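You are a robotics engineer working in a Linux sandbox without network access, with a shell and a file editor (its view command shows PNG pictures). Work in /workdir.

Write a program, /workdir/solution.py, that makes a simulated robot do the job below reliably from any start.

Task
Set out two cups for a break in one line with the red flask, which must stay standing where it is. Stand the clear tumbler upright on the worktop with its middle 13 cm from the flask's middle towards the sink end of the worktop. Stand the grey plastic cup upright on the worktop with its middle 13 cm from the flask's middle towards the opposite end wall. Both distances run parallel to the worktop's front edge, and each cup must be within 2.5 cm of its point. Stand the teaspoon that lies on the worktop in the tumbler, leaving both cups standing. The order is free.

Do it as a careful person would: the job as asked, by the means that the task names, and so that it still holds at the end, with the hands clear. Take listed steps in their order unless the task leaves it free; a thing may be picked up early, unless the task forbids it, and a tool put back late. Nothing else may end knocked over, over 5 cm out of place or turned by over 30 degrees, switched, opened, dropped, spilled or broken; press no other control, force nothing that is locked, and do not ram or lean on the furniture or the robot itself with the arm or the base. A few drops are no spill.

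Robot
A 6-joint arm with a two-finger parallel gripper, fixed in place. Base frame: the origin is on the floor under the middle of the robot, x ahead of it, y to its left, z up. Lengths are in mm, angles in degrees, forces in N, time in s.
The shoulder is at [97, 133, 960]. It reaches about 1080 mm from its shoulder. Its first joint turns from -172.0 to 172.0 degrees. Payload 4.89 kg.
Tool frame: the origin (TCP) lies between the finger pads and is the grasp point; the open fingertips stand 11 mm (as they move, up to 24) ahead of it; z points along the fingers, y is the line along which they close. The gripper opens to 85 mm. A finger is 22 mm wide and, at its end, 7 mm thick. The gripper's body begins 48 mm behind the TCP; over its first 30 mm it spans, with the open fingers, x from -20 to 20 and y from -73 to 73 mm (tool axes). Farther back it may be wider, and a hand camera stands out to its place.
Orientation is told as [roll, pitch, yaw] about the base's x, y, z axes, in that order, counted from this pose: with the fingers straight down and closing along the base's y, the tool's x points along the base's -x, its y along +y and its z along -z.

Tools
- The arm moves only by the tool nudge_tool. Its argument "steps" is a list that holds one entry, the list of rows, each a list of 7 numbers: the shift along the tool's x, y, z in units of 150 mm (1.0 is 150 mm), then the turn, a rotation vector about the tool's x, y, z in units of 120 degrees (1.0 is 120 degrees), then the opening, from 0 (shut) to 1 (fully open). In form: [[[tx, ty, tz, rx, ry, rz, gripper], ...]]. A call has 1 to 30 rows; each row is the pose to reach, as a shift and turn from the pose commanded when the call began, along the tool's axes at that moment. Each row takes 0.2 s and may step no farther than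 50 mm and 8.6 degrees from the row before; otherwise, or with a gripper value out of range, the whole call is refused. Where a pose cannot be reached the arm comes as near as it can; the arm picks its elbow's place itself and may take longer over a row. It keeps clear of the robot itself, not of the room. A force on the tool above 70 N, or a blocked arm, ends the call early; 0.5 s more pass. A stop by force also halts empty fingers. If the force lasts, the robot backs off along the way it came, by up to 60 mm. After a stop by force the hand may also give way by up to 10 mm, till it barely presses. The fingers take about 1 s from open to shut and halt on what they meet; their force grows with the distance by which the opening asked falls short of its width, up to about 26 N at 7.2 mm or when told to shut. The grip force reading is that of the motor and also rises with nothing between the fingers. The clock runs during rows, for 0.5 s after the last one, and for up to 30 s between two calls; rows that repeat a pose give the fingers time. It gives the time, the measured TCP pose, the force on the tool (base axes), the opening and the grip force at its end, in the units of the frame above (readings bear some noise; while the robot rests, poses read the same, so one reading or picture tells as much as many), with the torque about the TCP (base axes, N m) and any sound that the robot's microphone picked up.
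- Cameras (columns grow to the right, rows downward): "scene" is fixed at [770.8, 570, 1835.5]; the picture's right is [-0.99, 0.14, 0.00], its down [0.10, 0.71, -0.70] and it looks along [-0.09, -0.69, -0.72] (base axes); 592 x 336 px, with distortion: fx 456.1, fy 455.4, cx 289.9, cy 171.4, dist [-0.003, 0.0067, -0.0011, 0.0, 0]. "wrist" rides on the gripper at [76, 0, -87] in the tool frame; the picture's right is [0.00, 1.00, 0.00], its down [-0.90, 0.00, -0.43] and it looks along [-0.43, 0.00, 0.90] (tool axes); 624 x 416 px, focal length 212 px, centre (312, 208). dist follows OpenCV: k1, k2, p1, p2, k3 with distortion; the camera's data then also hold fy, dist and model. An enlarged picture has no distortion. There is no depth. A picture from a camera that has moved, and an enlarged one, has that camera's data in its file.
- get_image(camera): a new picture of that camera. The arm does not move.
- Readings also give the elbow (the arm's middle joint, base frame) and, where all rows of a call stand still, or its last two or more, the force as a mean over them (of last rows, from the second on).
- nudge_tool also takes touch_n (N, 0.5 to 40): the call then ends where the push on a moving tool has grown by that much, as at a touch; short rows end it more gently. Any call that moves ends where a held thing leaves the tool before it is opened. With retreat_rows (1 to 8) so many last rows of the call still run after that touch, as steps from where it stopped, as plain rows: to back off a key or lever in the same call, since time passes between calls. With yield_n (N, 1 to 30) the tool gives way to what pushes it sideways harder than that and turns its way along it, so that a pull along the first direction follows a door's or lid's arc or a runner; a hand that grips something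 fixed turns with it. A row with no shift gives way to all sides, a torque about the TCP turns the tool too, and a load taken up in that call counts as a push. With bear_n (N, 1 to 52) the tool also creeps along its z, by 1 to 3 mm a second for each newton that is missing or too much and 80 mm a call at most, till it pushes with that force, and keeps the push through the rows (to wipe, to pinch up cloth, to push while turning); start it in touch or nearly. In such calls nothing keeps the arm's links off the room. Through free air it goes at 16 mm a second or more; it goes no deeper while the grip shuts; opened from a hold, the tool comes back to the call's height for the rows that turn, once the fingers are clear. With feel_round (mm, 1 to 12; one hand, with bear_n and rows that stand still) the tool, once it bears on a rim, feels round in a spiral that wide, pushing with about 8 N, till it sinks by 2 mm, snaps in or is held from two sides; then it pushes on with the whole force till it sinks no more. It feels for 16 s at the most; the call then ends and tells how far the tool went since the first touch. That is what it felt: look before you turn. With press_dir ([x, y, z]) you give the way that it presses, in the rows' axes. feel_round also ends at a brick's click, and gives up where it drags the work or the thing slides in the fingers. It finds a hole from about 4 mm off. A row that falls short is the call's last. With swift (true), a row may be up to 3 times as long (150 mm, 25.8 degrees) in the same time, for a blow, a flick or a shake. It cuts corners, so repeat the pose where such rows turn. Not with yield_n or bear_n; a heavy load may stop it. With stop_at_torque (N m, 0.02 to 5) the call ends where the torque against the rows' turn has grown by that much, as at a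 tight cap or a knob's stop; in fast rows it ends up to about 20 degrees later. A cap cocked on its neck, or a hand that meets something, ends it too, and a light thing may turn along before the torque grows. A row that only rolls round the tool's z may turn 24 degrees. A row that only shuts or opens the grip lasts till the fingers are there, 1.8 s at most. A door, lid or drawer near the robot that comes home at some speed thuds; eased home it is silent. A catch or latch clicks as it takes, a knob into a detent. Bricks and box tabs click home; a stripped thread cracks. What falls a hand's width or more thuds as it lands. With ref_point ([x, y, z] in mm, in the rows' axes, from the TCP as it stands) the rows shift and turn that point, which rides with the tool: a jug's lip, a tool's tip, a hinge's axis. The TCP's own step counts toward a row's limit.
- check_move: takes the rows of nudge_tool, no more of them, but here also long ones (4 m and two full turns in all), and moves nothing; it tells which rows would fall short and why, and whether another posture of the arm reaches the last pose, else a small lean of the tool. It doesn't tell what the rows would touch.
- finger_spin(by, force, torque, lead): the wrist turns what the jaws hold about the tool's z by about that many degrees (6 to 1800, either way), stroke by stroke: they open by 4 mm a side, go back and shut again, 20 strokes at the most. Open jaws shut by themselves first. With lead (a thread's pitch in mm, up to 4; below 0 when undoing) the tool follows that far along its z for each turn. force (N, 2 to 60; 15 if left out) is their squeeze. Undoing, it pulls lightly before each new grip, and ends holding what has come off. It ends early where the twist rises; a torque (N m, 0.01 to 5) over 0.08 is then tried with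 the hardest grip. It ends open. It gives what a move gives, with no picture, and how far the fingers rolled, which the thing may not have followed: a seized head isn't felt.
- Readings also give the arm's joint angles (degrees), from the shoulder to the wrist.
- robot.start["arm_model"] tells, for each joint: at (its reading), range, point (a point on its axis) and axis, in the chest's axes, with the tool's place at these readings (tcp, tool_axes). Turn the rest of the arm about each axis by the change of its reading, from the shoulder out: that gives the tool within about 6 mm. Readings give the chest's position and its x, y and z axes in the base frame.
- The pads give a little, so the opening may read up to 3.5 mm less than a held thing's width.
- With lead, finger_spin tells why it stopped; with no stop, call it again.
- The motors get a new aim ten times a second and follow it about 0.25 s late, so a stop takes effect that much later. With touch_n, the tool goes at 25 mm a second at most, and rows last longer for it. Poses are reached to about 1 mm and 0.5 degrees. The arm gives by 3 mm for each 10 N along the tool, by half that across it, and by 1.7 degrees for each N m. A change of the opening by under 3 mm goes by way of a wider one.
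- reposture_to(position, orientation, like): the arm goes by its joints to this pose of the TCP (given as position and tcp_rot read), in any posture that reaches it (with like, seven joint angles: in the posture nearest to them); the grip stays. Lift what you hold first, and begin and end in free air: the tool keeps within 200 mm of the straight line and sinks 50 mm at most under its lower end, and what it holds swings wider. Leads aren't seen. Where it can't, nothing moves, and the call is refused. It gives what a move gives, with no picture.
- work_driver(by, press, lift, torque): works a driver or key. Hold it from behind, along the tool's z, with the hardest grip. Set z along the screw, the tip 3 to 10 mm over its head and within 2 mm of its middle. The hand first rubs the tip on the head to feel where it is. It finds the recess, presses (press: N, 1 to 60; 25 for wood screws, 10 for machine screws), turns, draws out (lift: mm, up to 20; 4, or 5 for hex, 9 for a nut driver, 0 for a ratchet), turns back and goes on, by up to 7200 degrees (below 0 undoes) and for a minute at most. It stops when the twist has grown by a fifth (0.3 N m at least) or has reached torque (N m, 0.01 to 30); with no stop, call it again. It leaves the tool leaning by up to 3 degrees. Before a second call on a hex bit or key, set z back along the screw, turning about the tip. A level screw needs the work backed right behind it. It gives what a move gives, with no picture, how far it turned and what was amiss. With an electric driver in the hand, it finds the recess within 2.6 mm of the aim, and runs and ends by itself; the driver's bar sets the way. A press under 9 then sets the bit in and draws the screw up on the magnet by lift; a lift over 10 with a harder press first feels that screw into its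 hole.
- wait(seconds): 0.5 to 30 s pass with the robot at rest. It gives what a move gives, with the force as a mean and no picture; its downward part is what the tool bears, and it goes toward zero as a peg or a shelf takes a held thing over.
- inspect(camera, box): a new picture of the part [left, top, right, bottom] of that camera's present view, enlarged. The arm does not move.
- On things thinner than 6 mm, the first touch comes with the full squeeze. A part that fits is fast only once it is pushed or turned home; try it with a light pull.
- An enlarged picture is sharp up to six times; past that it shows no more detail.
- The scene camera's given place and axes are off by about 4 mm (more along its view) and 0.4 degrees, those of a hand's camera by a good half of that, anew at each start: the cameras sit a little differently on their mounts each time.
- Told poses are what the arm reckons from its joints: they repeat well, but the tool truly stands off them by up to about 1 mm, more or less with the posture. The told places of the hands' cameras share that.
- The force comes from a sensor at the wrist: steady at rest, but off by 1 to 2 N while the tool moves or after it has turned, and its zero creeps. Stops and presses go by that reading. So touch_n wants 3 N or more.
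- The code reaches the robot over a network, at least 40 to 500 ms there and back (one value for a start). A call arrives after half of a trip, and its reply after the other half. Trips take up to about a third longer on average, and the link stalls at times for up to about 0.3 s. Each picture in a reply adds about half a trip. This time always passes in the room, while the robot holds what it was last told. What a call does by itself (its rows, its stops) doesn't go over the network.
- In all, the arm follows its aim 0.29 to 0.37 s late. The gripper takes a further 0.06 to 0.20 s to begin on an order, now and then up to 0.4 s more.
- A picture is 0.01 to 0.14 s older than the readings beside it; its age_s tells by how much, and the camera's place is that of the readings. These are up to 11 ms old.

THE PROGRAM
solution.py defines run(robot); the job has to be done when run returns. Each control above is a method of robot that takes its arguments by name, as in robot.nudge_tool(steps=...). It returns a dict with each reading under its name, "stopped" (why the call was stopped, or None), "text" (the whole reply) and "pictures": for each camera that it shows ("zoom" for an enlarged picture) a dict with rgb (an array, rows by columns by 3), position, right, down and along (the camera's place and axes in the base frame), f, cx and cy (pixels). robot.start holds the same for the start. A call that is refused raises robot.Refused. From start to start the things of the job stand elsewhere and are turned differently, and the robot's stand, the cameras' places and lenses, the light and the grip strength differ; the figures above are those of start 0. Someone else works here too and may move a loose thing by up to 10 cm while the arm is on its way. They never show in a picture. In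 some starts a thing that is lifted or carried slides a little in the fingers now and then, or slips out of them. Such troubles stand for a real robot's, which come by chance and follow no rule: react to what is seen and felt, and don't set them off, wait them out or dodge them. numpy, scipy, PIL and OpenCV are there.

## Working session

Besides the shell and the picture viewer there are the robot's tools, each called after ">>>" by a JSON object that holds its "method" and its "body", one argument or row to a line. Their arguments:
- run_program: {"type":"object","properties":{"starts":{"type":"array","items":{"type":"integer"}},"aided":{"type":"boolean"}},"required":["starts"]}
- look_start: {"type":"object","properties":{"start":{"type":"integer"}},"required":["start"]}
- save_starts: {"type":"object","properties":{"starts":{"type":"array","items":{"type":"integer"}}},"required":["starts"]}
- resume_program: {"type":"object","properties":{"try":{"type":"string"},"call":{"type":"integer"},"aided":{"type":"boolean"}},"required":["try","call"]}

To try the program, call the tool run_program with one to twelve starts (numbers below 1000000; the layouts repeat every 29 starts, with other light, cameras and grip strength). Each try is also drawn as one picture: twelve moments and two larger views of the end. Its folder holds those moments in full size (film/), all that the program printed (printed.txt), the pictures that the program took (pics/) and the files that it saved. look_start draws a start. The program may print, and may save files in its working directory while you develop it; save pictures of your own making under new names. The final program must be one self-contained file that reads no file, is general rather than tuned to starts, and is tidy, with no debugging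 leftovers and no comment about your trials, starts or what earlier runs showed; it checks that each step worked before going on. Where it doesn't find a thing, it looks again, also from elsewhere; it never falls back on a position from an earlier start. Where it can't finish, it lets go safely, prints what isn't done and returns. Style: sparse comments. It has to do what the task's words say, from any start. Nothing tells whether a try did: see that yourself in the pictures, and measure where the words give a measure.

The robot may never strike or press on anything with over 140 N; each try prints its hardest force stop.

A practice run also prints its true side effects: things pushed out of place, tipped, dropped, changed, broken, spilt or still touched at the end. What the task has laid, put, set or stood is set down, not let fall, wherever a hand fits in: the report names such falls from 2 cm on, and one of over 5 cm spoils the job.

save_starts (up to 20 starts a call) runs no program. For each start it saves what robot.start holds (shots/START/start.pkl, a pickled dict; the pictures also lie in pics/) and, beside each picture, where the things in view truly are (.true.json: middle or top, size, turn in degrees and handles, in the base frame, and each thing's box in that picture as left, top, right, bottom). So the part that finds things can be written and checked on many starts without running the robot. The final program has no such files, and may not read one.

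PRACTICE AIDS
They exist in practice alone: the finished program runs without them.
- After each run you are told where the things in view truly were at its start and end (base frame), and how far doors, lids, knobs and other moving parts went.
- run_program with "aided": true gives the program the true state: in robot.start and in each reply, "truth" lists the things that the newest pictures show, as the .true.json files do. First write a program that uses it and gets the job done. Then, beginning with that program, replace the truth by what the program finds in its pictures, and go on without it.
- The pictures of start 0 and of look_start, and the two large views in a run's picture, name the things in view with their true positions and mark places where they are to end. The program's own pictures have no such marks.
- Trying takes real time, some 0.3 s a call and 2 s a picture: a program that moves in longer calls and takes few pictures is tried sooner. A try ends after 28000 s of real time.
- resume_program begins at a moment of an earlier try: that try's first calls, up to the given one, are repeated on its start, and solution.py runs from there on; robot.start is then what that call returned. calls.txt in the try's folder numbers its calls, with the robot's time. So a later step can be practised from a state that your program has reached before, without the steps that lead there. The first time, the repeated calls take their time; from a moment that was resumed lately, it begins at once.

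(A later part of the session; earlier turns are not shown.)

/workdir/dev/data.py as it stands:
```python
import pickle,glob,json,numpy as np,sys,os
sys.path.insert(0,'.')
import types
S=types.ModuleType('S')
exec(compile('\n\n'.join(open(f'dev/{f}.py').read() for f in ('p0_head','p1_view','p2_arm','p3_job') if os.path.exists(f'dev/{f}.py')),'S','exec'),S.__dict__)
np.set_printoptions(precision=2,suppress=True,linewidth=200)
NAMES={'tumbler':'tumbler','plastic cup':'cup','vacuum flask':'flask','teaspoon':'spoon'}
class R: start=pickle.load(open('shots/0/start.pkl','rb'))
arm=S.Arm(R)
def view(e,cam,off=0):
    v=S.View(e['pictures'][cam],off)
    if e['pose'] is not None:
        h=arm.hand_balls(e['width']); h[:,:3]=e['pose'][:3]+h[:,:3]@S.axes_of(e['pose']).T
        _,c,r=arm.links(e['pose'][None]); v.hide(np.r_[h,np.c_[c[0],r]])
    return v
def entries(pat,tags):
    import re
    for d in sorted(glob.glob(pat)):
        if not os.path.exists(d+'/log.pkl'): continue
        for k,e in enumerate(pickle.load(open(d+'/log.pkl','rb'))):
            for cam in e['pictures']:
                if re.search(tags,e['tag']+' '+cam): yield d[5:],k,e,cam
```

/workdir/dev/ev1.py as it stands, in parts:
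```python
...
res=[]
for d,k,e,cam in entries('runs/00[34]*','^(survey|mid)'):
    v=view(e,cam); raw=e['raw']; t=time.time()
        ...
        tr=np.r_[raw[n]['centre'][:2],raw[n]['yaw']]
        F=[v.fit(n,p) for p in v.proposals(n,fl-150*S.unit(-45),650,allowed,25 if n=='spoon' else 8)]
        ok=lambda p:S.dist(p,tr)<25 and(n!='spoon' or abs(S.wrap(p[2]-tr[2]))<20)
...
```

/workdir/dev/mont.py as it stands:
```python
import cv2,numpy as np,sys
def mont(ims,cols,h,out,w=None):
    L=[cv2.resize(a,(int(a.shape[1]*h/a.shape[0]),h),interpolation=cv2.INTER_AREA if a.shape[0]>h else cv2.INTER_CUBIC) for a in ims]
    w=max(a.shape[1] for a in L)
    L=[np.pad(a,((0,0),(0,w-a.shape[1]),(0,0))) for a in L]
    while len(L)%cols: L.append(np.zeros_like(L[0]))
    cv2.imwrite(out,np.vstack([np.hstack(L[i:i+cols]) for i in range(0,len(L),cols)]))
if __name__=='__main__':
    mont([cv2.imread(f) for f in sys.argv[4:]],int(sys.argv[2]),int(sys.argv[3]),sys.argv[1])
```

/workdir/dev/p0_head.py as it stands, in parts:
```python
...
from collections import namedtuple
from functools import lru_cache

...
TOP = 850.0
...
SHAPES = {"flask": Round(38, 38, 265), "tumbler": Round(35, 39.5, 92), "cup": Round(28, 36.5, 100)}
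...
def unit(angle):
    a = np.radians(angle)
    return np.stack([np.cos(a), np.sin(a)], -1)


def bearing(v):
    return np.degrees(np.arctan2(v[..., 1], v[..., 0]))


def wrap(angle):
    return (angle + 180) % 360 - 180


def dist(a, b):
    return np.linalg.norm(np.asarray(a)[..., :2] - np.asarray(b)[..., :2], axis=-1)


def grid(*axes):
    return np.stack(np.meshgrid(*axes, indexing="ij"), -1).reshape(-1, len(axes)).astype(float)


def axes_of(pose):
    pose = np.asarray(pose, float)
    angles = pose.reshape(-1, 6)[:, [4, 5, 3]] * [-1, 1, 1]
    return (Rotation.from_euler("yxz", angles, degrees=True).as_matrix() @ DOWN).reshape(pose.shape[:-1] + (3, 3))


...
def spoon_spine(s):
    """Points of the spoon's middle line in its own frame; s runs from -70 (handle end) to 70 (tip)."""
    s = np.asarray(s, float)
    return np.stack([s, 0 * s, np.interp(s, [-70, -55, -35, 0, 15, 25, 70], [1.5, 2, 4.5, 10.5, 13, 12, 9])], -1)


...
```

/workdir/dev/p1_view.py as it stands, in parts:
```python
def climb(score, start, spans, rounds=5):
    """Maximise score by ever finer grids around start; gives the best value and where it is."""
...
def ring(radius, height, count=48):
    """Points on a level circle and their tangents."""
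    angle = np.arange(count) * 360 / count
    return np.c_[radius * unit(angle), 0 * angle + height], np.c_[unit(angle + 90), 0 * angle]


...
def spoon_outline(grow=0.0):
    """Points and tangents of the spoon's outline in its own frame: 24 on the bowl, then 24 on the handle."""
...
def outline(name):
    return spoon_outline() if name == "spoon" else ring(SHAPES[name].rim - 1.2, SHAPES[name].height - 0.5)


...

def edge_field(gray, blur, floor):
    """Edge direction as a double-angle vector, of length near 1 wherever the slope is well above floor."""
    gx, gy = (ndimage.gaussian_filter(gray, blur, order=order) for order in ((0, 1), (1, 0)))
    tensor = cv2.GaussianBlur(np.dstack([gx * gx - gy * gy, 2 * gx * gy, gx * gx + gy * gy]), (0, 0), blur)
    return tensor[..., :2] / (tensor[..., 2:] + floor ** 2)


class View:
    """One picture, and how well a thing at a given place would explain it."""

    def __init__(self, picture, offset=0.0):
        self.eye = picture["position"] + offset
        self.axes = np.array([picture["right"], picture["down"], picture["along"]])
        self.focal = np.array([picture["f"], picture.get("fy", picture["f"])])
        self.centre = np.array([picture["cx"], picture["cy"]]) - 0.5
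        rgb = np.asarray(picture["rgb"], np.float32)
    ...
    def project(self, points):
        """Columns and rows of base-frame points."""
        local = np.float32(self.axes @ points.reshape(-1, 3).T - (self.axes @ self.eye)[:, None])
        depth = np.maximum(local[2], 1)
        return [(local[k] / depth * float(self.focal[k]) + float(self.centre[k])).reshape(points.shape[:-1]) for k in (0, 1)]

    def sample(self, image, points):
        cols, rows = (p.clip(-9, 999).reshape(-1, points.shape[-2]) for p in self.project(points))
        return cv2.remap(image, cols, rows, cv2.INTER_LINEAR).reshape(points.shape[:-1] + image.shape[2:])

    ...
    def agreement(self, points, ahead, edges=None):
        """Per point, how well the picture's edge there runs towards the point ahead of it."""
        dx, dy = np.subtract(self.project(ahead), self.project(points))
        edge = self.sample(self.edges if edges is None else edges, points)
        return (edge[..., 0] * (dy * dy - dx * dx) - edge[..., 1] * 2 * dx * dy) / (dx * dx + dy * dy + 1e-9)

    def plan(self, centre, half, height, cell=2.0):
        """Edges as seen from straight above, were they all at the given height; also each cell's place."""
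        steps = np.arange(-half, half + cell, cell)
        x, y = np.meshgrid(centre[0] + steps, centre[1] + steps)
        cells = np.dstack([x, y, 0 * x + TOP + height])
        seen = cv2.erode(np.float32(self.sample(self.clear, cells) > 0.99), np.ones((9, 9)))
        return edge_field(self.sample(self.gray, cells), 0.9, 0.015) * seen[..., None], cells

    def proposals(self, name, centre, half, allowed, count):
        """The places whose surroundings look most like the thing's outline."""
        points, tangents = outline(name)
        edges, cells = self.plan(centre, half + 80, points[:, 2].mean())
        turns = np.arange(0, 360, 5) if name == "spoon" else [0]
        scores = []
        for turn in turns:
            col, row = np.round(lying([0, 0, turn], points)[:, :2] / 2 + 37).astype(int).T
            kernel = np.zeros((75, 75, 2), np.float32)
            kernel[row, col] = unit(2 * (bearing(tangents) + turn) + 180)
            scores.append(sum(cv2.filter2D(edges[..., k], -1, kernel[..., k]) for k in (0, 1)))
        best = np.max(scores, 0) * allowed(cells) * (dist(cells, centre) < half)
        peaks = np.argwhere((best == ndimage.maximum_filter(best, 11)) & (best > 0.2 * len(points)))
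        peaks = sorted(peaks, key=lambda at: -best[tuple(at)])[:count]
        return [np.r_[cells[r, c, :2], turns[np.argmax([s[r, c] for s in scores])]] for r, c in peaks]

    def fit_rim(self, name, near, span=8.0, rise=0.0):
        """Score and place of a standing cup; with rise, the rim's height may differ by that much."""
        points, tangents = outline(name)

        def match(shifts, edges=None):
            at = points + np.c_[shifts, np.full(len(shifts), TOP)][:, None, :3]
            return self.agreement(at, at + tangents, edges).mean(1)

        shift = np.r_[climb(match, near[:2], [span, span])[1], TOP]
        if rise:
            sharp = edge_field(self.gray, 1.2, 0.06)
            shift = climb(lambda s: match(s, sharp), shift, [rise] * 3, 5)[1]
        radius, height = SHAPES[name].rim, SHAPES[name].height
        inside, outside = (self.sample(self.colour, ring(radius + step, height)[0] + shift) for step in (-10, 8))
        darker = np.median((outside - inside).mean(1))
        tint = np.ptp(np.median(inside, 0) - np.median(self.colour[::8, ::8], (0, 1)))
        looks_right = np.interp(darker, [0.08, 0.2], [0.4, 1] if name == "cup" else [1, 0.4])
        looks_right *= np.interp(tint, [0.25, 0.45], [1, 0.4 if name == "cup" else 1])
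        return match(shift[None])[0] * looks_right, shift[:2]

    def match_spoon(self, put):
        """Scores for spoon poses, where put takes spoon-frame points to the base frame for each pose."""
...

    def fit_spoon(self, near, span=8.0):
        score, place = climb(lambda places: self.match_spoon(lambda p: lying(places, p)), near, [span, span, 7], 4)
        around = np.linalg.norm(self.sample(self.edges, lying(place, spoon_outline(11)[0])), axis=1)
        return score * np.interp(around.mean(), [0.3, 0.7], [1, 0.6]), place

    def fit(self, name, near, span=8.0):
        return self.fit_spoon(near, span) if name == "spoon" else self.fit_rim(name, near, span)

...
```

View /workdir/dev/a.png

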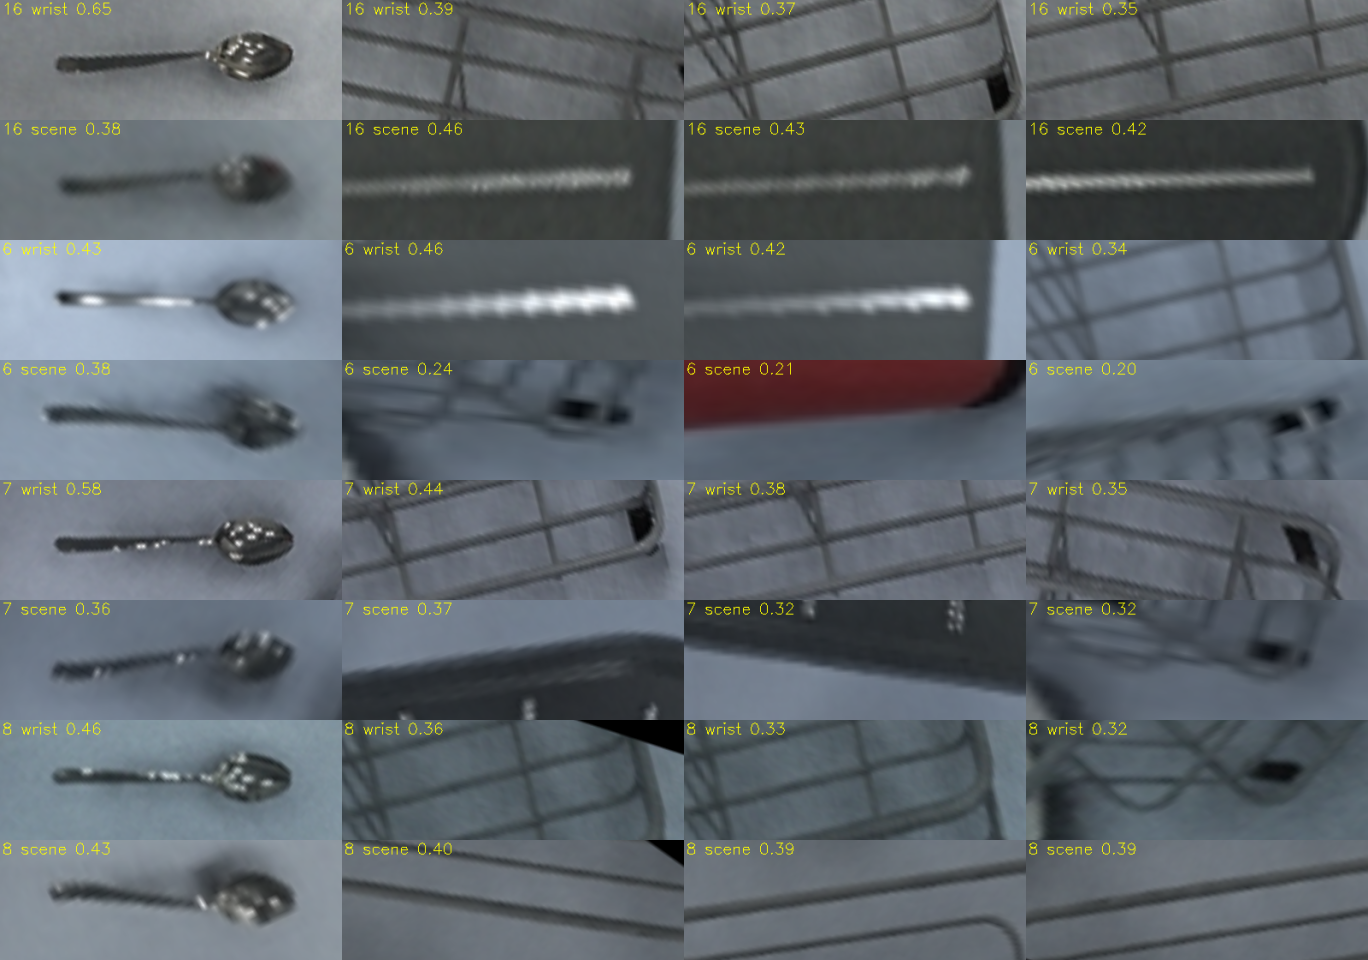

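```bash
cd /workdir; python3 - <<'E'
s=open('dev/p1_view.py').read()
a=s.index("    def proposals("); b=s.index("    def fit_rim(")
s=s[:a]+'''    def proposals(self, name, centre, half, allowed):
        """The places whose surroundings look most like the thing's outline."""
        points, tangents = outline(name)
        edges, cells = self.plan(centre, half + 50, points[:, 2].mean())
        free = allowed(cells) & (dist(cells, centre) < half)
        if name == "spoon":
            on_handle = free & (np.linalg.norm(edges, axis=2) > 0.55)
            on_handle[1::2] = False
            lines = np.c_[cells[on_handle][:, :2], bearing(edges[on_handle]) / 2 + 90]
            places = np.concatenate([lines + [0, 0, turn] for turn in (-6, 0, 6, 174, 180, 186)])
            scores = np.concatenate([[]] + [self.match_spoon(partial(lying, places[i:i + 2000]))
                                            for i in range(0, len(places), 2000)])
        else:
            col, row = np.round(points[:, :2] / 2 + 22).astype(int).T
            kernel = np.zeros((45, 45, 2), np.float32)
            kernel[row, col] = unit(2 * bearing(tangents) + 180) / len(points)
            scores = sum(cv2.filter2D(edges[..., k], -1, kernel[..., k]) for k in (0, 1))[free]
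            places = cells[free][:, :2]
        places, found = places[np.argsort(-scores)[:np.sum(scores > 0.2)]], []
        while len(places) and len(found) < (40 if name == "spoon" else 10):
            found.append(places[0])
            places = places[(dist(places, places[0]) > 20) | (np.abs(wrap(places[:, 2:] - places[0, 2:])) > 40).any(1)]
        return found

'''+s[b:]
a=s.index("    def fit_spoon("); b=s.index("    def fit(self")
s=s[:a]+'''    def stands_alone(self, put):
        """How far the spoon's area, and nothing around it, differs from the background."""
        around = self.sample(self.colour, put(spoon_outline(10)[0]))

        def differs(colours):
            return np.interp(np.abs(colours - np.median(around, 0)).max(1), [0.1, 0.3], [0, 1]).mean()

        bowl = np.concatenate([spoon_outline(grow)[0][:24] for grow in (-3, -7)])
        parts = bowl, spoon_spine(np.arange(-66, 10, 4)), spoon_spine([-80, -86, -92])
        bowl, handle, beyond = (differs(self.sample(self.colour, put(part))) for part in parts)
        return max(min(bowl, handle) - differs(around), 0) * (1 - 0.6 * beyond)

    def fit_spoon(self, near, span=8.0):
        score, place = climb(lambda places: self.match_spoon(partial(lying, places)), near, [span, span, 7], 4)
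        return np.sqrt(score * self.stands_alone(partial(lying, place))), place

'''+s[b:]
open('dev/p1_view.py','w').write(s)
s=open('dev/ev1.py').read()
s=s.replace(",25 if n=='spoon' else 8","")
open('dev/ev1.py','w').write(s)
E
sed -i 's/import lru_cache/import lru_cache, partial/' dev/p0_head.py
export OMP_NUM_THREADS=1 OPENBLAS_NUM_THREADS=1; time python3 dev/ev1.py
```

```text
2.0283701419830322
wrist flask 30 30 true [0.3  0.59 0.82] false [0. 0. 0.] err [1.86 4.8  5.26]
      ('004_start3', 1) [1.   0.3  0.   2.44]
      ('004_start3', 15) [1.   0.33 0.   2.24]
wrist tumbler 30 22 true [0.64 0.73 0.91] false [0.49 0.51 0.54] err [3.91 5.01 5.43]
wrist cup 30 20 true [0.94 0.95 0.98] false [0.38 0.47 0.49] err [2.82 4.4  5.41]
wrist spoon 30 30 true [0.53 0.6  0.72] false [0.33 0.39 0.47] err [2.3  4.4  8.18]
scene flask 30 30 true [0.61 0.67 0.84] false [0. 0. 0.] err [ 6.77 12.78 14.67]
scene tumbler 30 28 true [0.41 0.59 0.85] false [0.47 0.57 0.71] err [ 8.17 14.27 18.7 ]
      ('004_start6', 16) [1.   0.62 0.71 7.61]
      ('004_start12', 21) [ 1.    0.41  0.35 18.7 ]
      ('003_start5', 20) [ 1.    0.5   0.42 10.07]
      ('003_start12', 20) [ 1.    0.43  0.35 15.68]
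scene cup 30 27 true [0.39 0.55 0.93] false [0.75 0.89 0.9 ] err [ 5.93 15.43 22.85]
      ('004_start7', 16) [1.   0.53 0.89 7.93]
      ('004_start3', 16) [ 1.    0.39  0.47 18.81]
      ('004_start11', 16) [1.   0.9  0.9  2.63]
      ('004_start1', 2) [1.   0.9  0.89 5.5 ]
scene spoon 30 30 true [0.51 0.6  0.7 ] false [0.3  0.4  0.42] err [ 7.11 13.37 14.96]
real	1m58.004s
user	1m54.303s
sys	0m2.756s
```

```bash
cd /workdir; cat > dev/ev3.py <<'E'
from data import *
from mont import mont
import cv2
out=[]
for d,k,e,cam in entries('runs/004*[1-4]','^survey wrist'):
    v=view(e,cam); im=e['pictures'][cam]['rgb'][225:310,170:455]; im=cv2.resize((255*(im/255.)**.5).astype(np.uint8),None,fx=3,fy=3,interpolation=cv2.INTER_CUBIC)[...,::-1].copy()
    for s in(-1,1):
        P=S.grid([-11,11],[s*42.5,s*49.5],[11,-26])@S.axes_of(e['pose']).T+e['pose'][:3]
        for c,r in zip(*v.project(P)): cv2.circle(im,(int((c-170+.5)*3),int((r-225+.5)*3)),2,(0,255,0),-1)
    out.append(im)
mont(out,2,255,'dev/a.png')
E
python3 dev/ev3.py
```

```text
(no output)
```

View /workdir/dev/a.png

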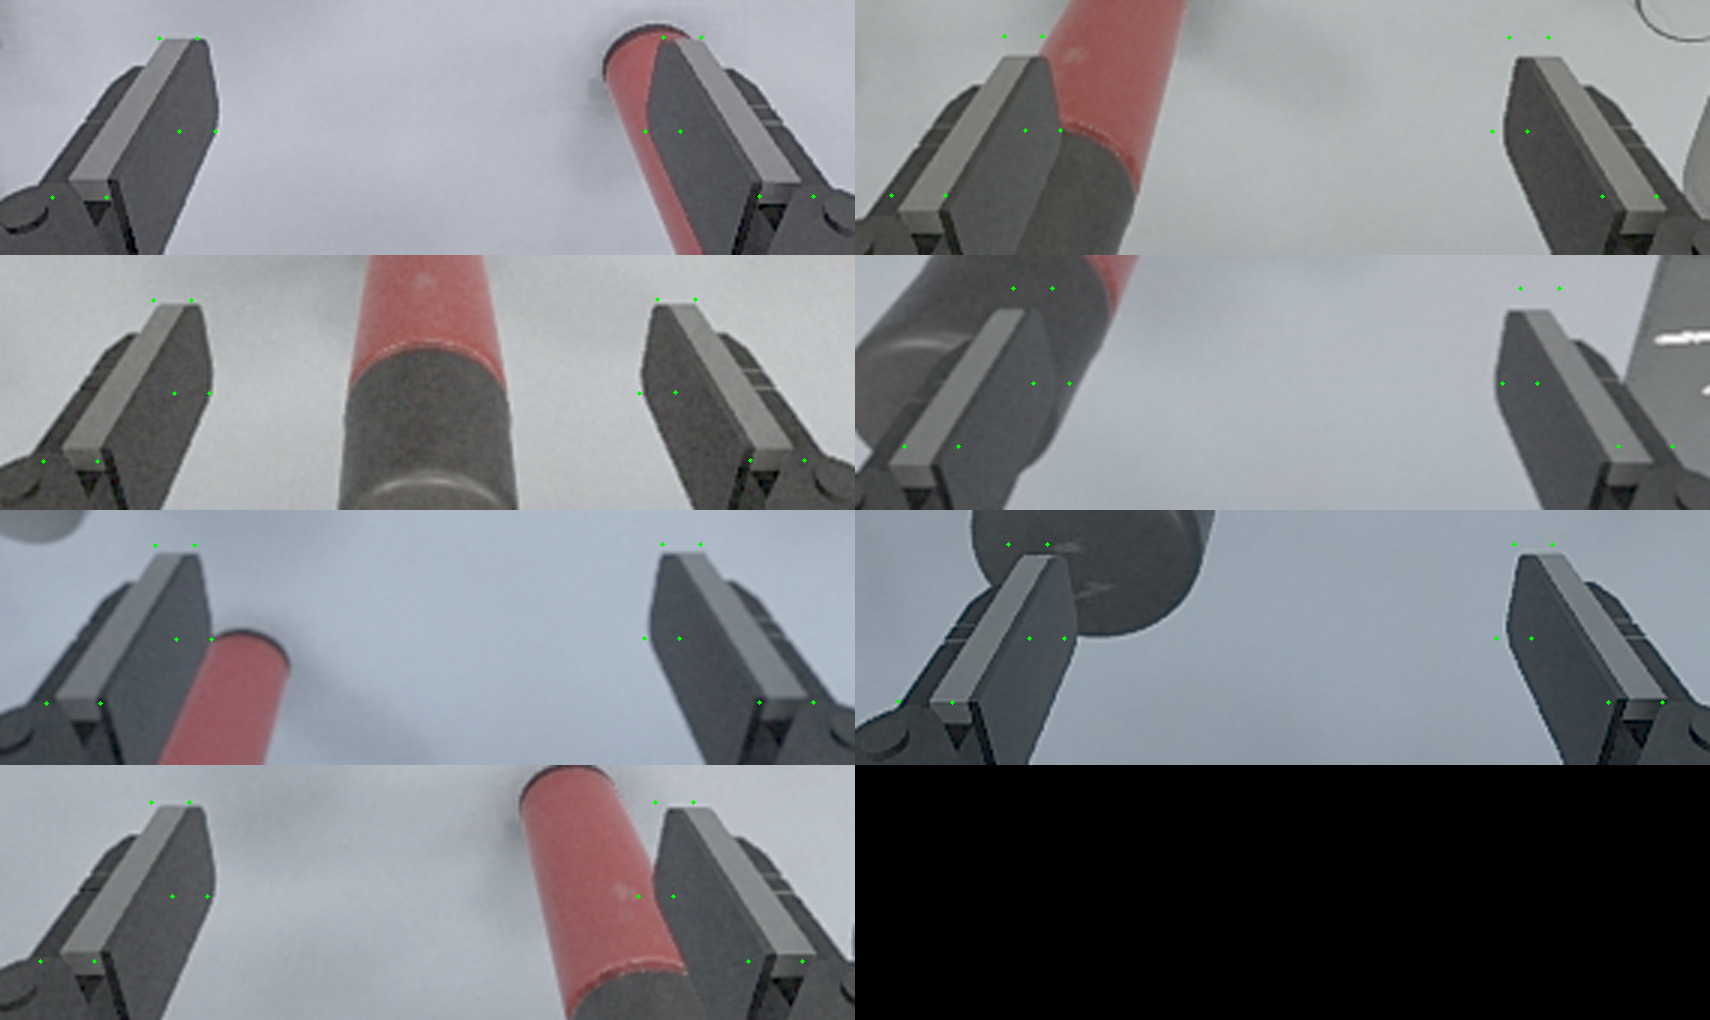

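```bash
cd /workdir; cat >> dev/p1_view.py <<'E'

    def mount_error(self, pose, edges):
        """How far the hand camera sits off its told place (tool axes), from where the open pads' edges show."""
        corners = np.array([(11, 49.5, -24), (11, 49.5, 10.5), (11, 42.7, 10.5), (-11, 42.7, 10), (-11, 42.7, -20)])
        sides = [np.linspace(a, b, 12)[2:-2] * [1, s, 1] for s in (-1, 1) for a, b in zip(corners, corners[1:])]
        points, ahead = (np.concatenate([side[part] for side in sides]) for part in (slice(-1), slice(1, None)))

        def match(errors):
            return self.agreement(*[pose[:3] + (p - errors[:, None]) @ axes_of(pose).T for p in (points, ahead)], edges).mean(1)

        errors = grid(*[np.arange(-7, 7.1)] * 3)
        return climb(match, errors[match(errors).argmax()], [1, 1, 1], 4)
E
cat > dev/ev4.py <<'E'
from data import *
import itertools
E=[];O=[]
for d,es in itertools.groupby(entries('runs/00[34]*','^(survey|high|over [tc]|left [tc]).*wrist'),lambda x:x[0]):
    acc=[]
    for _,k,e,cam in es:
        v=view(e,cam); acc.append(S.edge_field(v.gray,.7,.12)); s,o=v.mount_error(e['pose'],np.mean(acc,0)); A=S.axes_of(e['pose'])
        if len(acc) in(1,3): print(d if len(acc)==1 else '',round(s,2),o,end=' ')
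        if e['tag']=='survey': continue
        n=e['tag'].split()[1]; tr=np.array(e['raw'][n]['centre'][:2]); B=np.array([S.unit(e['pose'][3]),S.unit(e['pose'][3]+90)])
        row=[n=='cup',['high','over','left'].index(e['tag'][:4]),e['pose'][4]]
        for off,rise in((0,0),(A@o,0),(A@o,3)):
            s,p=view(e,cam,off).fit_rim(n,tr+[3,-2],8,rise); row+=[s,*(B@(p-tr))]
        E.append(row)
    print(o); O.append(o)
print(np.mean(O,0),np.std(O,0)); E=np.array(E)
for c in(0,1):
  for t in(0,1,2):
    a=E[(E[:,0]==c)&(E[:,1]==t)][:,3:]; print(c,t,'mean',a.mean(0),'max',np.abs(a).max(0)[[1,2,4,5,7,8]],'minscore',a.min(0)[::3])
print(E[E[:,2]>=35][:,[0,1,2,6,7,8,9,10,11]][:16])
E
export OMP_NUM_THREADS=1 OPENBLAS_NUM_THREADS=1; time python3 dev/ev4.py
```

```text
003_start0 0.65 [ 1.38  1.17 -2.46]  0.65 [ 1.92  1.33 -2.51] [ 2.21  1.33 -2.28]
003_start12 0.82 [ 1.59 -0.41 -2.22]  0.82 [ 1.75 -0.3  -1.72] [ 1.83  0.25 -2.2 ]
003_start5 0.75 [-2.5  -1.08  2.59]  0.69 [-3.18 -0.79  2.12] [-2.91 -0.85  2.29]
004_start1 0.68 [ 4.33  1.97 -8.28]  0.67 [ 0.45 -0.37 -2.82] [ 0.49 -0.51 -2.17]
004_start11 0.65 [ 1.67 -0.97  2.77]  0.66 [ 1.85 -0.62  2.  ] [ 1.12 -1.12  1.88]
004_start12 0.82 [ 1.53 -0.49 -2.23]  0.81 [ 1.67 -0.37 -1.97] [ 1.67  0.3  -2.18]
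004_start13 0.65 [2.43 2.4  1.98]  0.64 [1.75 2.22 1.55] [1.87 2.45 1.6 ]
004_start16 0.66 [0.47 1.05 1.53]  0.72 [0.15 2.   1.39] [0.67 0.7  1.48]
004_start2 0.68 [ 1.04 -0.38 -0.31]  0.67 [-0.09  0.17 -0.13] [ 0.21  0.18 -0.23]
004_start3 0.76 [ 2.47 -2.37 -2.08]  0.77 [ 2.75 -2.21 -2.16] [ 2.55 -2.82 -1.47]
004_start4 0.74 [-0.2  -2.25 -0.37]  0.72 [-0.2  -2.37 -0.97] [ 0.03 -2.    0.29]
004_start6 0.71 [ 2.06 -1.5  -0.14]  0.72 [ 1.97 -1.    0.11] [ 2.35 -0.33 -0.05]
004_start7 0.81 [-0.45 -1.12  3.74]  0.74 [-0.12 -1.51  4.45] [-0.08 -1.94  3.51]
004_start8 0.67 [-1.67 -0.79  2.88]  0.69 [-1.25 -0.7   2.05] [-0.79 -0.75  2.28]
004_start9 0.58 [-0.86 -0.55 -1.15]  0.65 [-1.   -0.7  -1.11] [-1.18 -0.59 -1.18]
[ 0.67 -0.38  0.11] [1.47 1.3  1.9 ]
0 0 mean [ 0.88 -1.62  0.55  0.88 -2.84  0.49  0.91 -2.64  0.25] max [5.53 3.65 4.61 3.04 5.32 2.59] minscore [0.31 0.31 0.77]
0 1 mean [ 0.89 -0.67 -0.49  0.9  -1.47 -0.48  0.9  -1.97  0.09] max [3.62 7.57 3.4  4.06 5.63 3.79] minscore [0.55 0.73 0.74]
0 2 mean [ 0.87 -0.61  0.18  0.89 -1.58 -0.14  0.88 -1.29 -0.2 ] max [9.43 4.21 4.45 3.06 5.57 1.33] minscore [0.63 0.71 0.66]
1 0 mean [ 0.97 -0.17  0.51  0.97 -0.87 -0.15  0.97 -1.36 -0.06] max [5.12 3.14 2.03 0.92 2.09 0.8 ] minscore [0.93 0.96 0.95]
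1 1 mean [ 0.95 -0.16  0.45  0.96 -0.75 -0.16  0.97 -1.41 -0.08] max [6.09 3.41 2.81 1.04 2.91 0.94] minscore [0.85 0.94 0.93]
1 2 mean [ 0.94 -0.41  0.18  0.95 -1.11 -0.24  0.96 -1.64 -0.19] max [5.98 2.85 2.81 1.51 2.98 1.46] minscore [0.78 0.9  0.9 ]
[[ 0.    0.   50.1   0.31 -0.97 -0.39  0.77  1.48  0.52]
 [ 0.    1.   50.1   0.73 -3.01 -0.38  0.74  0.74 -0.04]
 [ 0.    2.   49.7   0.82 -3.05 -1.16  0.82 -0.75 -1.15]
 [ 1.    0.   35.2   0.97 -1.91 -0.36  0.97 -2.06 -0.34]
 [ 1.    2.   35.2   0.95 -2.59 -0.13  0.95 -1.87  0.09]
 [ 0.    0.   44.9   0.87 -2.51  0.32  0.86 -3.5  -0.16]
 [ 0.    1.   45.    0.82 -1.49  0.53  0.85  3.26 -0.41]
 [ 0.    2.   45.1   0.89 -1.32 -0.1   0.9   2.37  0.13]
 [ 0.    0.   35.1   0.83 -3.31  0.17  0.83  1.09  0.33]
 [ 0.    1.   35.1   0.74 -1.01 -1.52  0.74  0.38 -1.13]]
real	0m17.622s
user	0m16.994s
sys	0m0.505s
```

```bash
cd /workdir; cat > dev/ev5.py <<'E'
from data import *
import itertools,cv2
from mont import mont
out=[]
for d,es in itertools.groupby(entries(sys.argv[1],'^(survey|high|over [tc]|left [tc]).*wrist'),lambda x:x[0]):
    es=list(es); e=es[0][2]; o=view(e,'wrist').mount_error(e['pose'],np.mean([S.edge_field(view(x[2],'wrist').gray,.7,.12) for x in es[:3]],0))[1]
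    for _,k,e,cam in es:
        if 'tumbler' not in e['tag']: continue
        n='tumbler'; tr=np.array(e['raw'][n]['centre'][:2]); B=np.array([S.unit(e['pose'][3]),S.unit(e['pose'][3]+90)])
        v=view(e,cam,S.axes_of(e['pose'])@o); s,p=v.fit_rim(n,tr+[3,-2],8,3); err=B@(p-tr)
        c,r=[int(x[0]) for x in v.project(np.array([[*tr,942]]))]
        im=cv2.resize(e['pictures'][cam]['rgb'][r-60:r+60,c-75:c+75,::-1],None,fx=3,fy=3,interpolation=cv2.INTER_CUBIC)
        for x,y in zip(*v.project(S.ring(38.3,941.5,16)[0]+[*p,0])): cv2.circle(im,(int((x-c+75.5)*3),int((y-r+60.5)*3)),2,(0,255,0),-1)
        cv2.putText(im,f"{d} {e['tag'][:4]} {e['pose'][4]:.0f} {err}",(2,16),0,.55,(0,255,255),1); out.append((abs(err[1]),im,err,e['tag'][:4],s))
out.sort(key=lambda x:-x[0]); mont([x[1] for x in out[:8]],4,300,'dev/a.png')
for t in('high','over','left'):
    a=np.array([x[2] for x in out if x[3]==t]); print(t,a.mean(0),a.std(0),np.abs(a).max(0),min(x[4] for x in out if x[3]==t))
E
python3 dev/ev5.py 'runs/00[34]*'
```

```text
high [-2.67  0.06] [2.46 1.16] [5.4  2.58] 0.7717239260673523
over [-1.87  0.03] [2.42 1.36] [5.51 3.53] 0.7337546348571777
left [-1.52 -0.15] [2.47 0.77] [6.04 1.77] 0.6616767003351357
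```

View /workdir/dev/a.png

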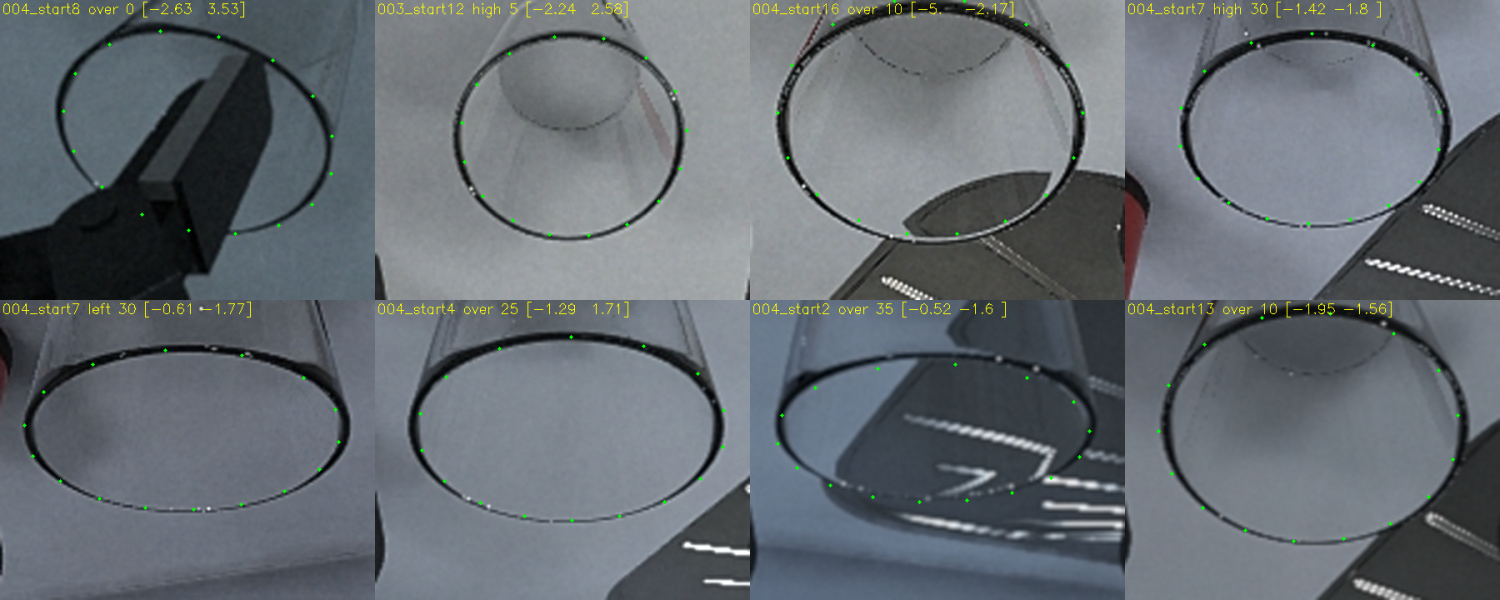

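```bash
cd /workdir; python3 - <<'E'
s=open('dev/p1_view.py').read()
a=s.index("    def fit_rim("); b=s.index("        inside, outside = (self.sample(self.colour, ring")
s=s[:a]+'''    def fit_rim(self, name, near, span=8.0):
        points, tangents = outline(name)
        radius, height = SHAPES[name].rim, SHAPES[name].height

        def match(shifts):
            at = points + np.c_[shifts, np.full(len(shifts), TOP)][:, None, :3]
            return self.agreement(at, at + tangents).mean(1)

        def match_band(shifts):
            """The glass rim is a dark band, whose two edges would each satisfy match."""
            shades = [self.sample(self.gray, ring(radius + step, height - 1)[0] + shifts[:, None])
                      for step in (-4.2, -1.7, -0.7, 1.8)]
            band = np.tanh((shades[0] - shades[1]) / 0.7) + np.tanh((shades[3] - shades[2]) / 0.7)
            return band.mean(1) + 0.3 * match(shifts)

        score, place = climb(match, near[:2], [span, span])
        fine = match_band if name == "tumbler" else match
        shift = climb(lambda s: fine(s) - 0.003 * (s[:, 2] - TOP) ** 2, [*place, TOP], [3.5, 3.5, 2.5])[1]
        score = max(score, match(shift[None])[0])
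'''+s[b:]
s=s.replace("return match(shift[None])[0] * looks_right, shift[:2]","return score * looks_right, shift[:2]")
open('dev/p1_view.py','w').write(s)
E
sed -i 's/,8,3)/,8)/' dev/ev5.py; python3 dev/ev5.py 'runs/00[34]*'; sed "s/'tumbler'/'cup'/g" dev/ev5.py > dev/ev5c.py; python3 dev/ev5c.py 'runs/00[34]*'
python3 - <<'E'
import pickle,glob,numpy as np
for d in sorted(glob.glob('/workdir/runs/00[34]*')):
    L=pickle.load(open(d+'/log.pkl','rb')); names={}
    for e in L:
        for t in e['truth']: names.setdefault(t['name'],t)
    uv=lambda p:np.round([(p[0]+p[1])/2**.5,(p[0]-p[1])/2**.5])
    w=uv(names['right worktop']['top'])
    print(d[-8:],w,{k:(uv(t.get('centre',t.get('top')))-w).astype(int).tolist() for k,t in names.items() if k not in('right worktop','glass','flask cup')})
E
```

```text
high [-2.02  0.04] [0.53 0.72] [2.99 1.16] 0.7736384868621826
over [-2.23 -0.2 ] [0.51 1.08] [3.15 2.32] 0.725900411605835
left [-1.95  0.02] [0.72 0.87] [3.32 1.53] 0.6820313809111497
high [-0.93 -0.03] [0.7  0.52] [2.33 1.11] 0.9576082229614258
over [-1.11 -0.18] [0.76 0.61] [3.22 1.21] 0.9369804263114929
left [-1.39 -0.37] [0.91 0.51] [3.13 1.37] 0.9045472741127014
3_start0 [-170.  838.] {'tumbler': [752, -188], 'plastic cup': [403, -162], 'teaspoon': [577, -105], 'vacuum flask': [429, 12], 'dish rack': [-24, -98], 'side plate': [5, 212]}
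_start12 [-269.  838.] {'tumbler': [586, -204], 'plastic cup': [317, -227], 'teaspoon': [391, -128], 'vacuum flask': [430, -55]}
3_start5 [-170.  838.] {'tumbler': [795, -294], 'plastic cup': [144, -24], 'teaspoon': [374, -258], 'vacuum flask': [329, 218], 'dish rack': [-186, -98], 'side plate': [-156, 212]}
4_start1 [-170.  888.] {'tumbler': [546, -291], 'plastic cup': [172, -193], 'teaspoon': [339, -254], 'vacuum flask': [589, 38], 'dish rack': [-110, -129]}
_start11 [-220.  838.] {'tumbler': [720, -88], 'plastic cup': [309, -193], 'teaspoon': [493, -260], 'vacuum flask': [368, -38], 'dish rack': [-70, -98], 'side plate': [-40, 212]}
_start12 [-269.  838.] {'tumbler': [586, -204], 'plastic cup': [317, -227], 'teaspoon': [391, -128], 'vacuum flask': [430, -55]}
_start13 [-170.  838.] {'tumbler': [717, -190], 'plastic cup': [388, -286], 'teaspoon': [611, -290], 'vacuum flask': [430, -114], 'dish rack': [-137, -98]}
_start16 [-220.  838.] {'tumbler': [769, -225], 'plastic cup': [150, -130], 'teaspoon': [286, -225], 'vacuum flask': [505, -34], 'dish rack': [-179, -98]}
4_start2 [-170.  888.] {'tumbler': [784, -93], 'plastic cup': [210, -88], 'teaspoon': [487, -191], 'vacuum flask': [287, 130], 'dish rack': [-145, -98], 'side plate': [-115, 212]}
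4_start3 [-269.  838.] {'tumbler': [622, -160], 'plastic cup': [53, -318], 'teaspoon': [594, -296], 'vacuum flask': [343, -156], 'dish rack': [-162, -98]}
4_start4 [-220.  838.] {'tumbler': [579, -140], 'plastic cup': [183, -111], 'teaspoon': [503, -285], 'vacuum flask': [563, 14], 'dish rack': [-154, -98]}
4_start6 [-120.  638.] {'tumbler': [602, -163], 'plastic cup': [356, -81], 'teaspoon': [410, -234], 'vacuum flask': [379, 164], 'dish rack': [-47, -98], 'side plate': [-17, 212]}
4_start7 [-269.  838.] {'tumbler': [714, -213], 'plastic cup': [481, -301], 'teaspoon': [524, -178], 'vacuum flask': [640, -38]}
4_start8 [-220.  838.] {'tumbler': [653, -32], 'plastic cup': [148, -217], 'teaspoon': [455, -223], 'vacuum flask': [229, -57], 'dish rack': [-184, -98], 'side plate': [-154, 212]}
4_start9 [-170.  838.] {'tumbler': [784, -175], 'plastic cup': [345, -148], 'teaspoon': [602, -301], 'vacuum flask': [474, -66], 'dish rack': [-39, -98]}
```

```bash
cd /workdir; python3 - <<'E'
s=open('dev/p1_view.py').read()
a=s.index("def edge_field("); b=s.index("class View")
s=s[:a]+'''def edge_field(gray, blur, floor, thin=False):
    """Edge direction as a double-angle vector, of length near 1 wherever the slope is well above floor."""
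    gx, gy = (ndimage.gaussian_filter(gray, blur, order=order) for order in ((0, 1), (1, 0)))
    tensor = cv2.GaussianBlur(np.dstack([gx * gx - gy * gy, 2 * gx * gy, gx * gx + gy * gy]), (0, 0), blur)
    strength = ndimage.maximum_filter(tensor[..., 2], 7 if thin else 1)
    return tensor[..., :2] / (strength[..., None] + floor ** 2)


'''+s[b:]
open('dev/p1_view.py','w').write(s)
E
sed -i 's/,.7,.12)/,.7,.05,True)/' dev/ev5.py dev/ev5c.py
cat > dev/ev6.py <<'E'
from data import *
import itertools
D=[]
corners = np.array([(11, 49.5, -24), (11, 49.5, 10.5), (11, 42.7, 10.5), (-11, 42.7, 10), (-11, 42.7, -20)])
O=[]
for d,es in itertools.groupby(entries('runs/00[34]*','^(survey|high|over [tc]|left [tc]).*wrist'),lambda x:x[0]):
    es=[x[2] for x in es]; V=[view(e,'wrist') for e in es]; F=[S.edge_field(v.gray,.7,.05,True) for v in V]
    o=np.array([V[k].mount_error(es[k]['pose'],np.mean(F[:k+1],0))[1] for k in range(len(V))]); o1=np.array([V[k].mount_error(es[k]['pose'],F[k])[1] for k in range(len(V))])
    print(d,o[0]-o[-1],o[2]-o[-1],o[-1],o1.std(0)); O.append(o[-1])
    row=[]
    for s in(-1,1):
        for a,b,ax in zip(corners,corners[1:],(1,2,1,1)):
            side=np.linspace(a,b,12)[2:-2]; t=np.arange(-2,2,.05); P=(side+t[:,None,None]*np.eye(3)[ax])*[1,s,1]-o[-1]
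            P=es[-1]['pose'][:3]+P@S.axes_of(es[-1]['pose']).T; m=V[-1].agreement(P[:,:-1],P[:,1:],np.mean(F,0)).mean(1); row.append((t[m.argmax()],m.max()))
    D.append(row)
print(np.mean(D,0).T,np.std(D,0).T[0],np.mean(O,0))
E
python3 dev/ev6.py; python3 dev/ev5c.py 'runs/00[34]*';python3 dev/ev5.py 'runs/00[34]*'
```

```text
003_start0 [-0.87 -0.18 -0.05] [-0.43  0.03 -0.53] [ 1.71  1.33 -3.29] [0.4  0.17 1.12]
003_start12 [-0.26 -0.7  -0.05] [-0.13 -0.59  0.58] [ 1.21  0.25 -3.21] [0.1  0.34 1.2 ]
003_start5 [ 0.39 -0.17  0.33] [-0.25  0.13 -0.17] [-3.42 -0.91  0.86] [0.2  0.25 0.18]
004_start1 [ 0.52  0.25 -0.26] [0.05 0.17 0.07] [-0.18 -0.55 -4.15] [0.34 0.17 1.69]
004_start11 [0.63 0.   2.98] [0.71 0.53 3.15] [ 0.5  -1.17  0.8 ] [0.38 0.23 1.13]
004_start12 [-0.17 -0.77  0.08] [-0.19 -0.65  3.39] [ 1.05  0.29 -3.17] [0.14 0.34 1.38]
004_start13 [ 0.54 -0.25  2.91] [-0.08 -0.2  -0.11] [1.38 2.41 0.67] [1.54 1.05 2.42]
004_start16 [-0.18  0.33  0.11] [-0.55  1.3  -0.06] [0.   0.75 0.22] [0.23 0.52 1.04]
004_start2 [ 0.81 -0.66  0.34] [-0.45 -0.11  0.44] [-0.41  0.25 -1.89] [1.51 0.83 1.13]
004_start3 [ 0.05  0.47 -0.19] [ 0.12  0.67 -0.35] [ 1.8  -2.88 -3.13] [0.11 0.43 0.97]
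004_start4 [-0.1  -0.23 -0.21] [-0.1  -0.25  2.36] [-0.62 -1.97 -1.51] [0.18 0.28 1.59]
004_start6 [-0.33 -1.27  0.26] [-0.42 -0.73  0.22] [ 1.95 -0.18 -1.12] [0.31 0.49 0.16]
004_start7 [-0.47  0.84  0.17] [-0.05  0.45  1.03] [-0.59 -1.95  2.35] [0.25 0.37 0.43]
004_start8 [-0.54 -0.13  1.84] [-0.43  0.04 -0.09] [-1.45 -0.79  1.02] [0.32 0.21 0.97]
004_start9 [ 0.15 -0.15  3.45] [ 0.05 -0.15  0.03] [-1.63 -0.51 -2.43] [0.22 0.13 1.2 ]
[[-0.08 -2.   -0.06  0.25 -0.08 -1.62 -0.09  0.23]
 [ 0.54  0.22  0.78  0.79  0.55  0.26  0.74  0.76]] [0.09 0.   0.11 0.12 0.12 1.02 0.1  0.13] [ 0.09 -0.38 -1.2 ]
high [-0.08 -0.04] [0.7 0.5] [1.82 0.97] 0.9562439918518066
over [-0.32 -0.2 ] [0.85 0.59] [2.88 1.16] 0.9359822273254395
left [-0.51 -0.35] [0.8  0.52] [1.91 1.39] 0.9055399298667908
high [-1.64  0.05] [0.77 0.7 ] [3.21 1.11] 0.7777920365333557
over [-1.81 -0.19] [0.68 1.03] [3.23 2.27] 0.7385306358337402
left [-1.61  0.03] [0.84 0.86] [2.81 1.55] 0.6780936263775715
```

```bash
cd /workdir; cat > dev/ev7.py <<'E'
from data import *
for d,k,e,cam in list(entries('runs/004_start16','wrist'))[:9]:
    print(e['tag'],(e['pictures'][cam]['position']-(e['pose'] if e['pose'] is not None else np.zeros(6))[:3])@S.axes_of(e['pose'] if e['pose'] is not None else np.zeros(6)))
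E
python3 dev/ev7.py; sed -i 's/np.arange(-2,2,.05)/np.arange(-2,2,.05)*(3 if ax==2 else 1)/' dev/ev6.py; python3 dev/ev6.py | tail -2
```

```text
start [ -210.1  -413.1 -1188.5]
survey [ 74.88   0.09 -86.5 ]
high tumbler [ 75.02  -0.63 -86.28]
over tumbler [ 75.26  -0.78 -86.29]
over tumbler [ 75.23  -0.98 -86.68]
lift tumbler [ 75.25  -0.85 -86.22]
carried tumbler [ 75.39  -0.6  -86.4 ]
left tumbler [ 75.49  -0.43 -86.41]
high cup [ 74.88   0.2  -86.56]
[[-0.08 -3.14 -0.06  0.25 -0.08 -3.04 -0.09  0.23]
 [ 0.54  0.45  0.78  0.79  0.55  0.44  0.74  0.76]] [0.09 0.4  0.11 0.12 0.12 0.5  0.1  0.13] [ 0.09 -0.38 -1.2 ]
```

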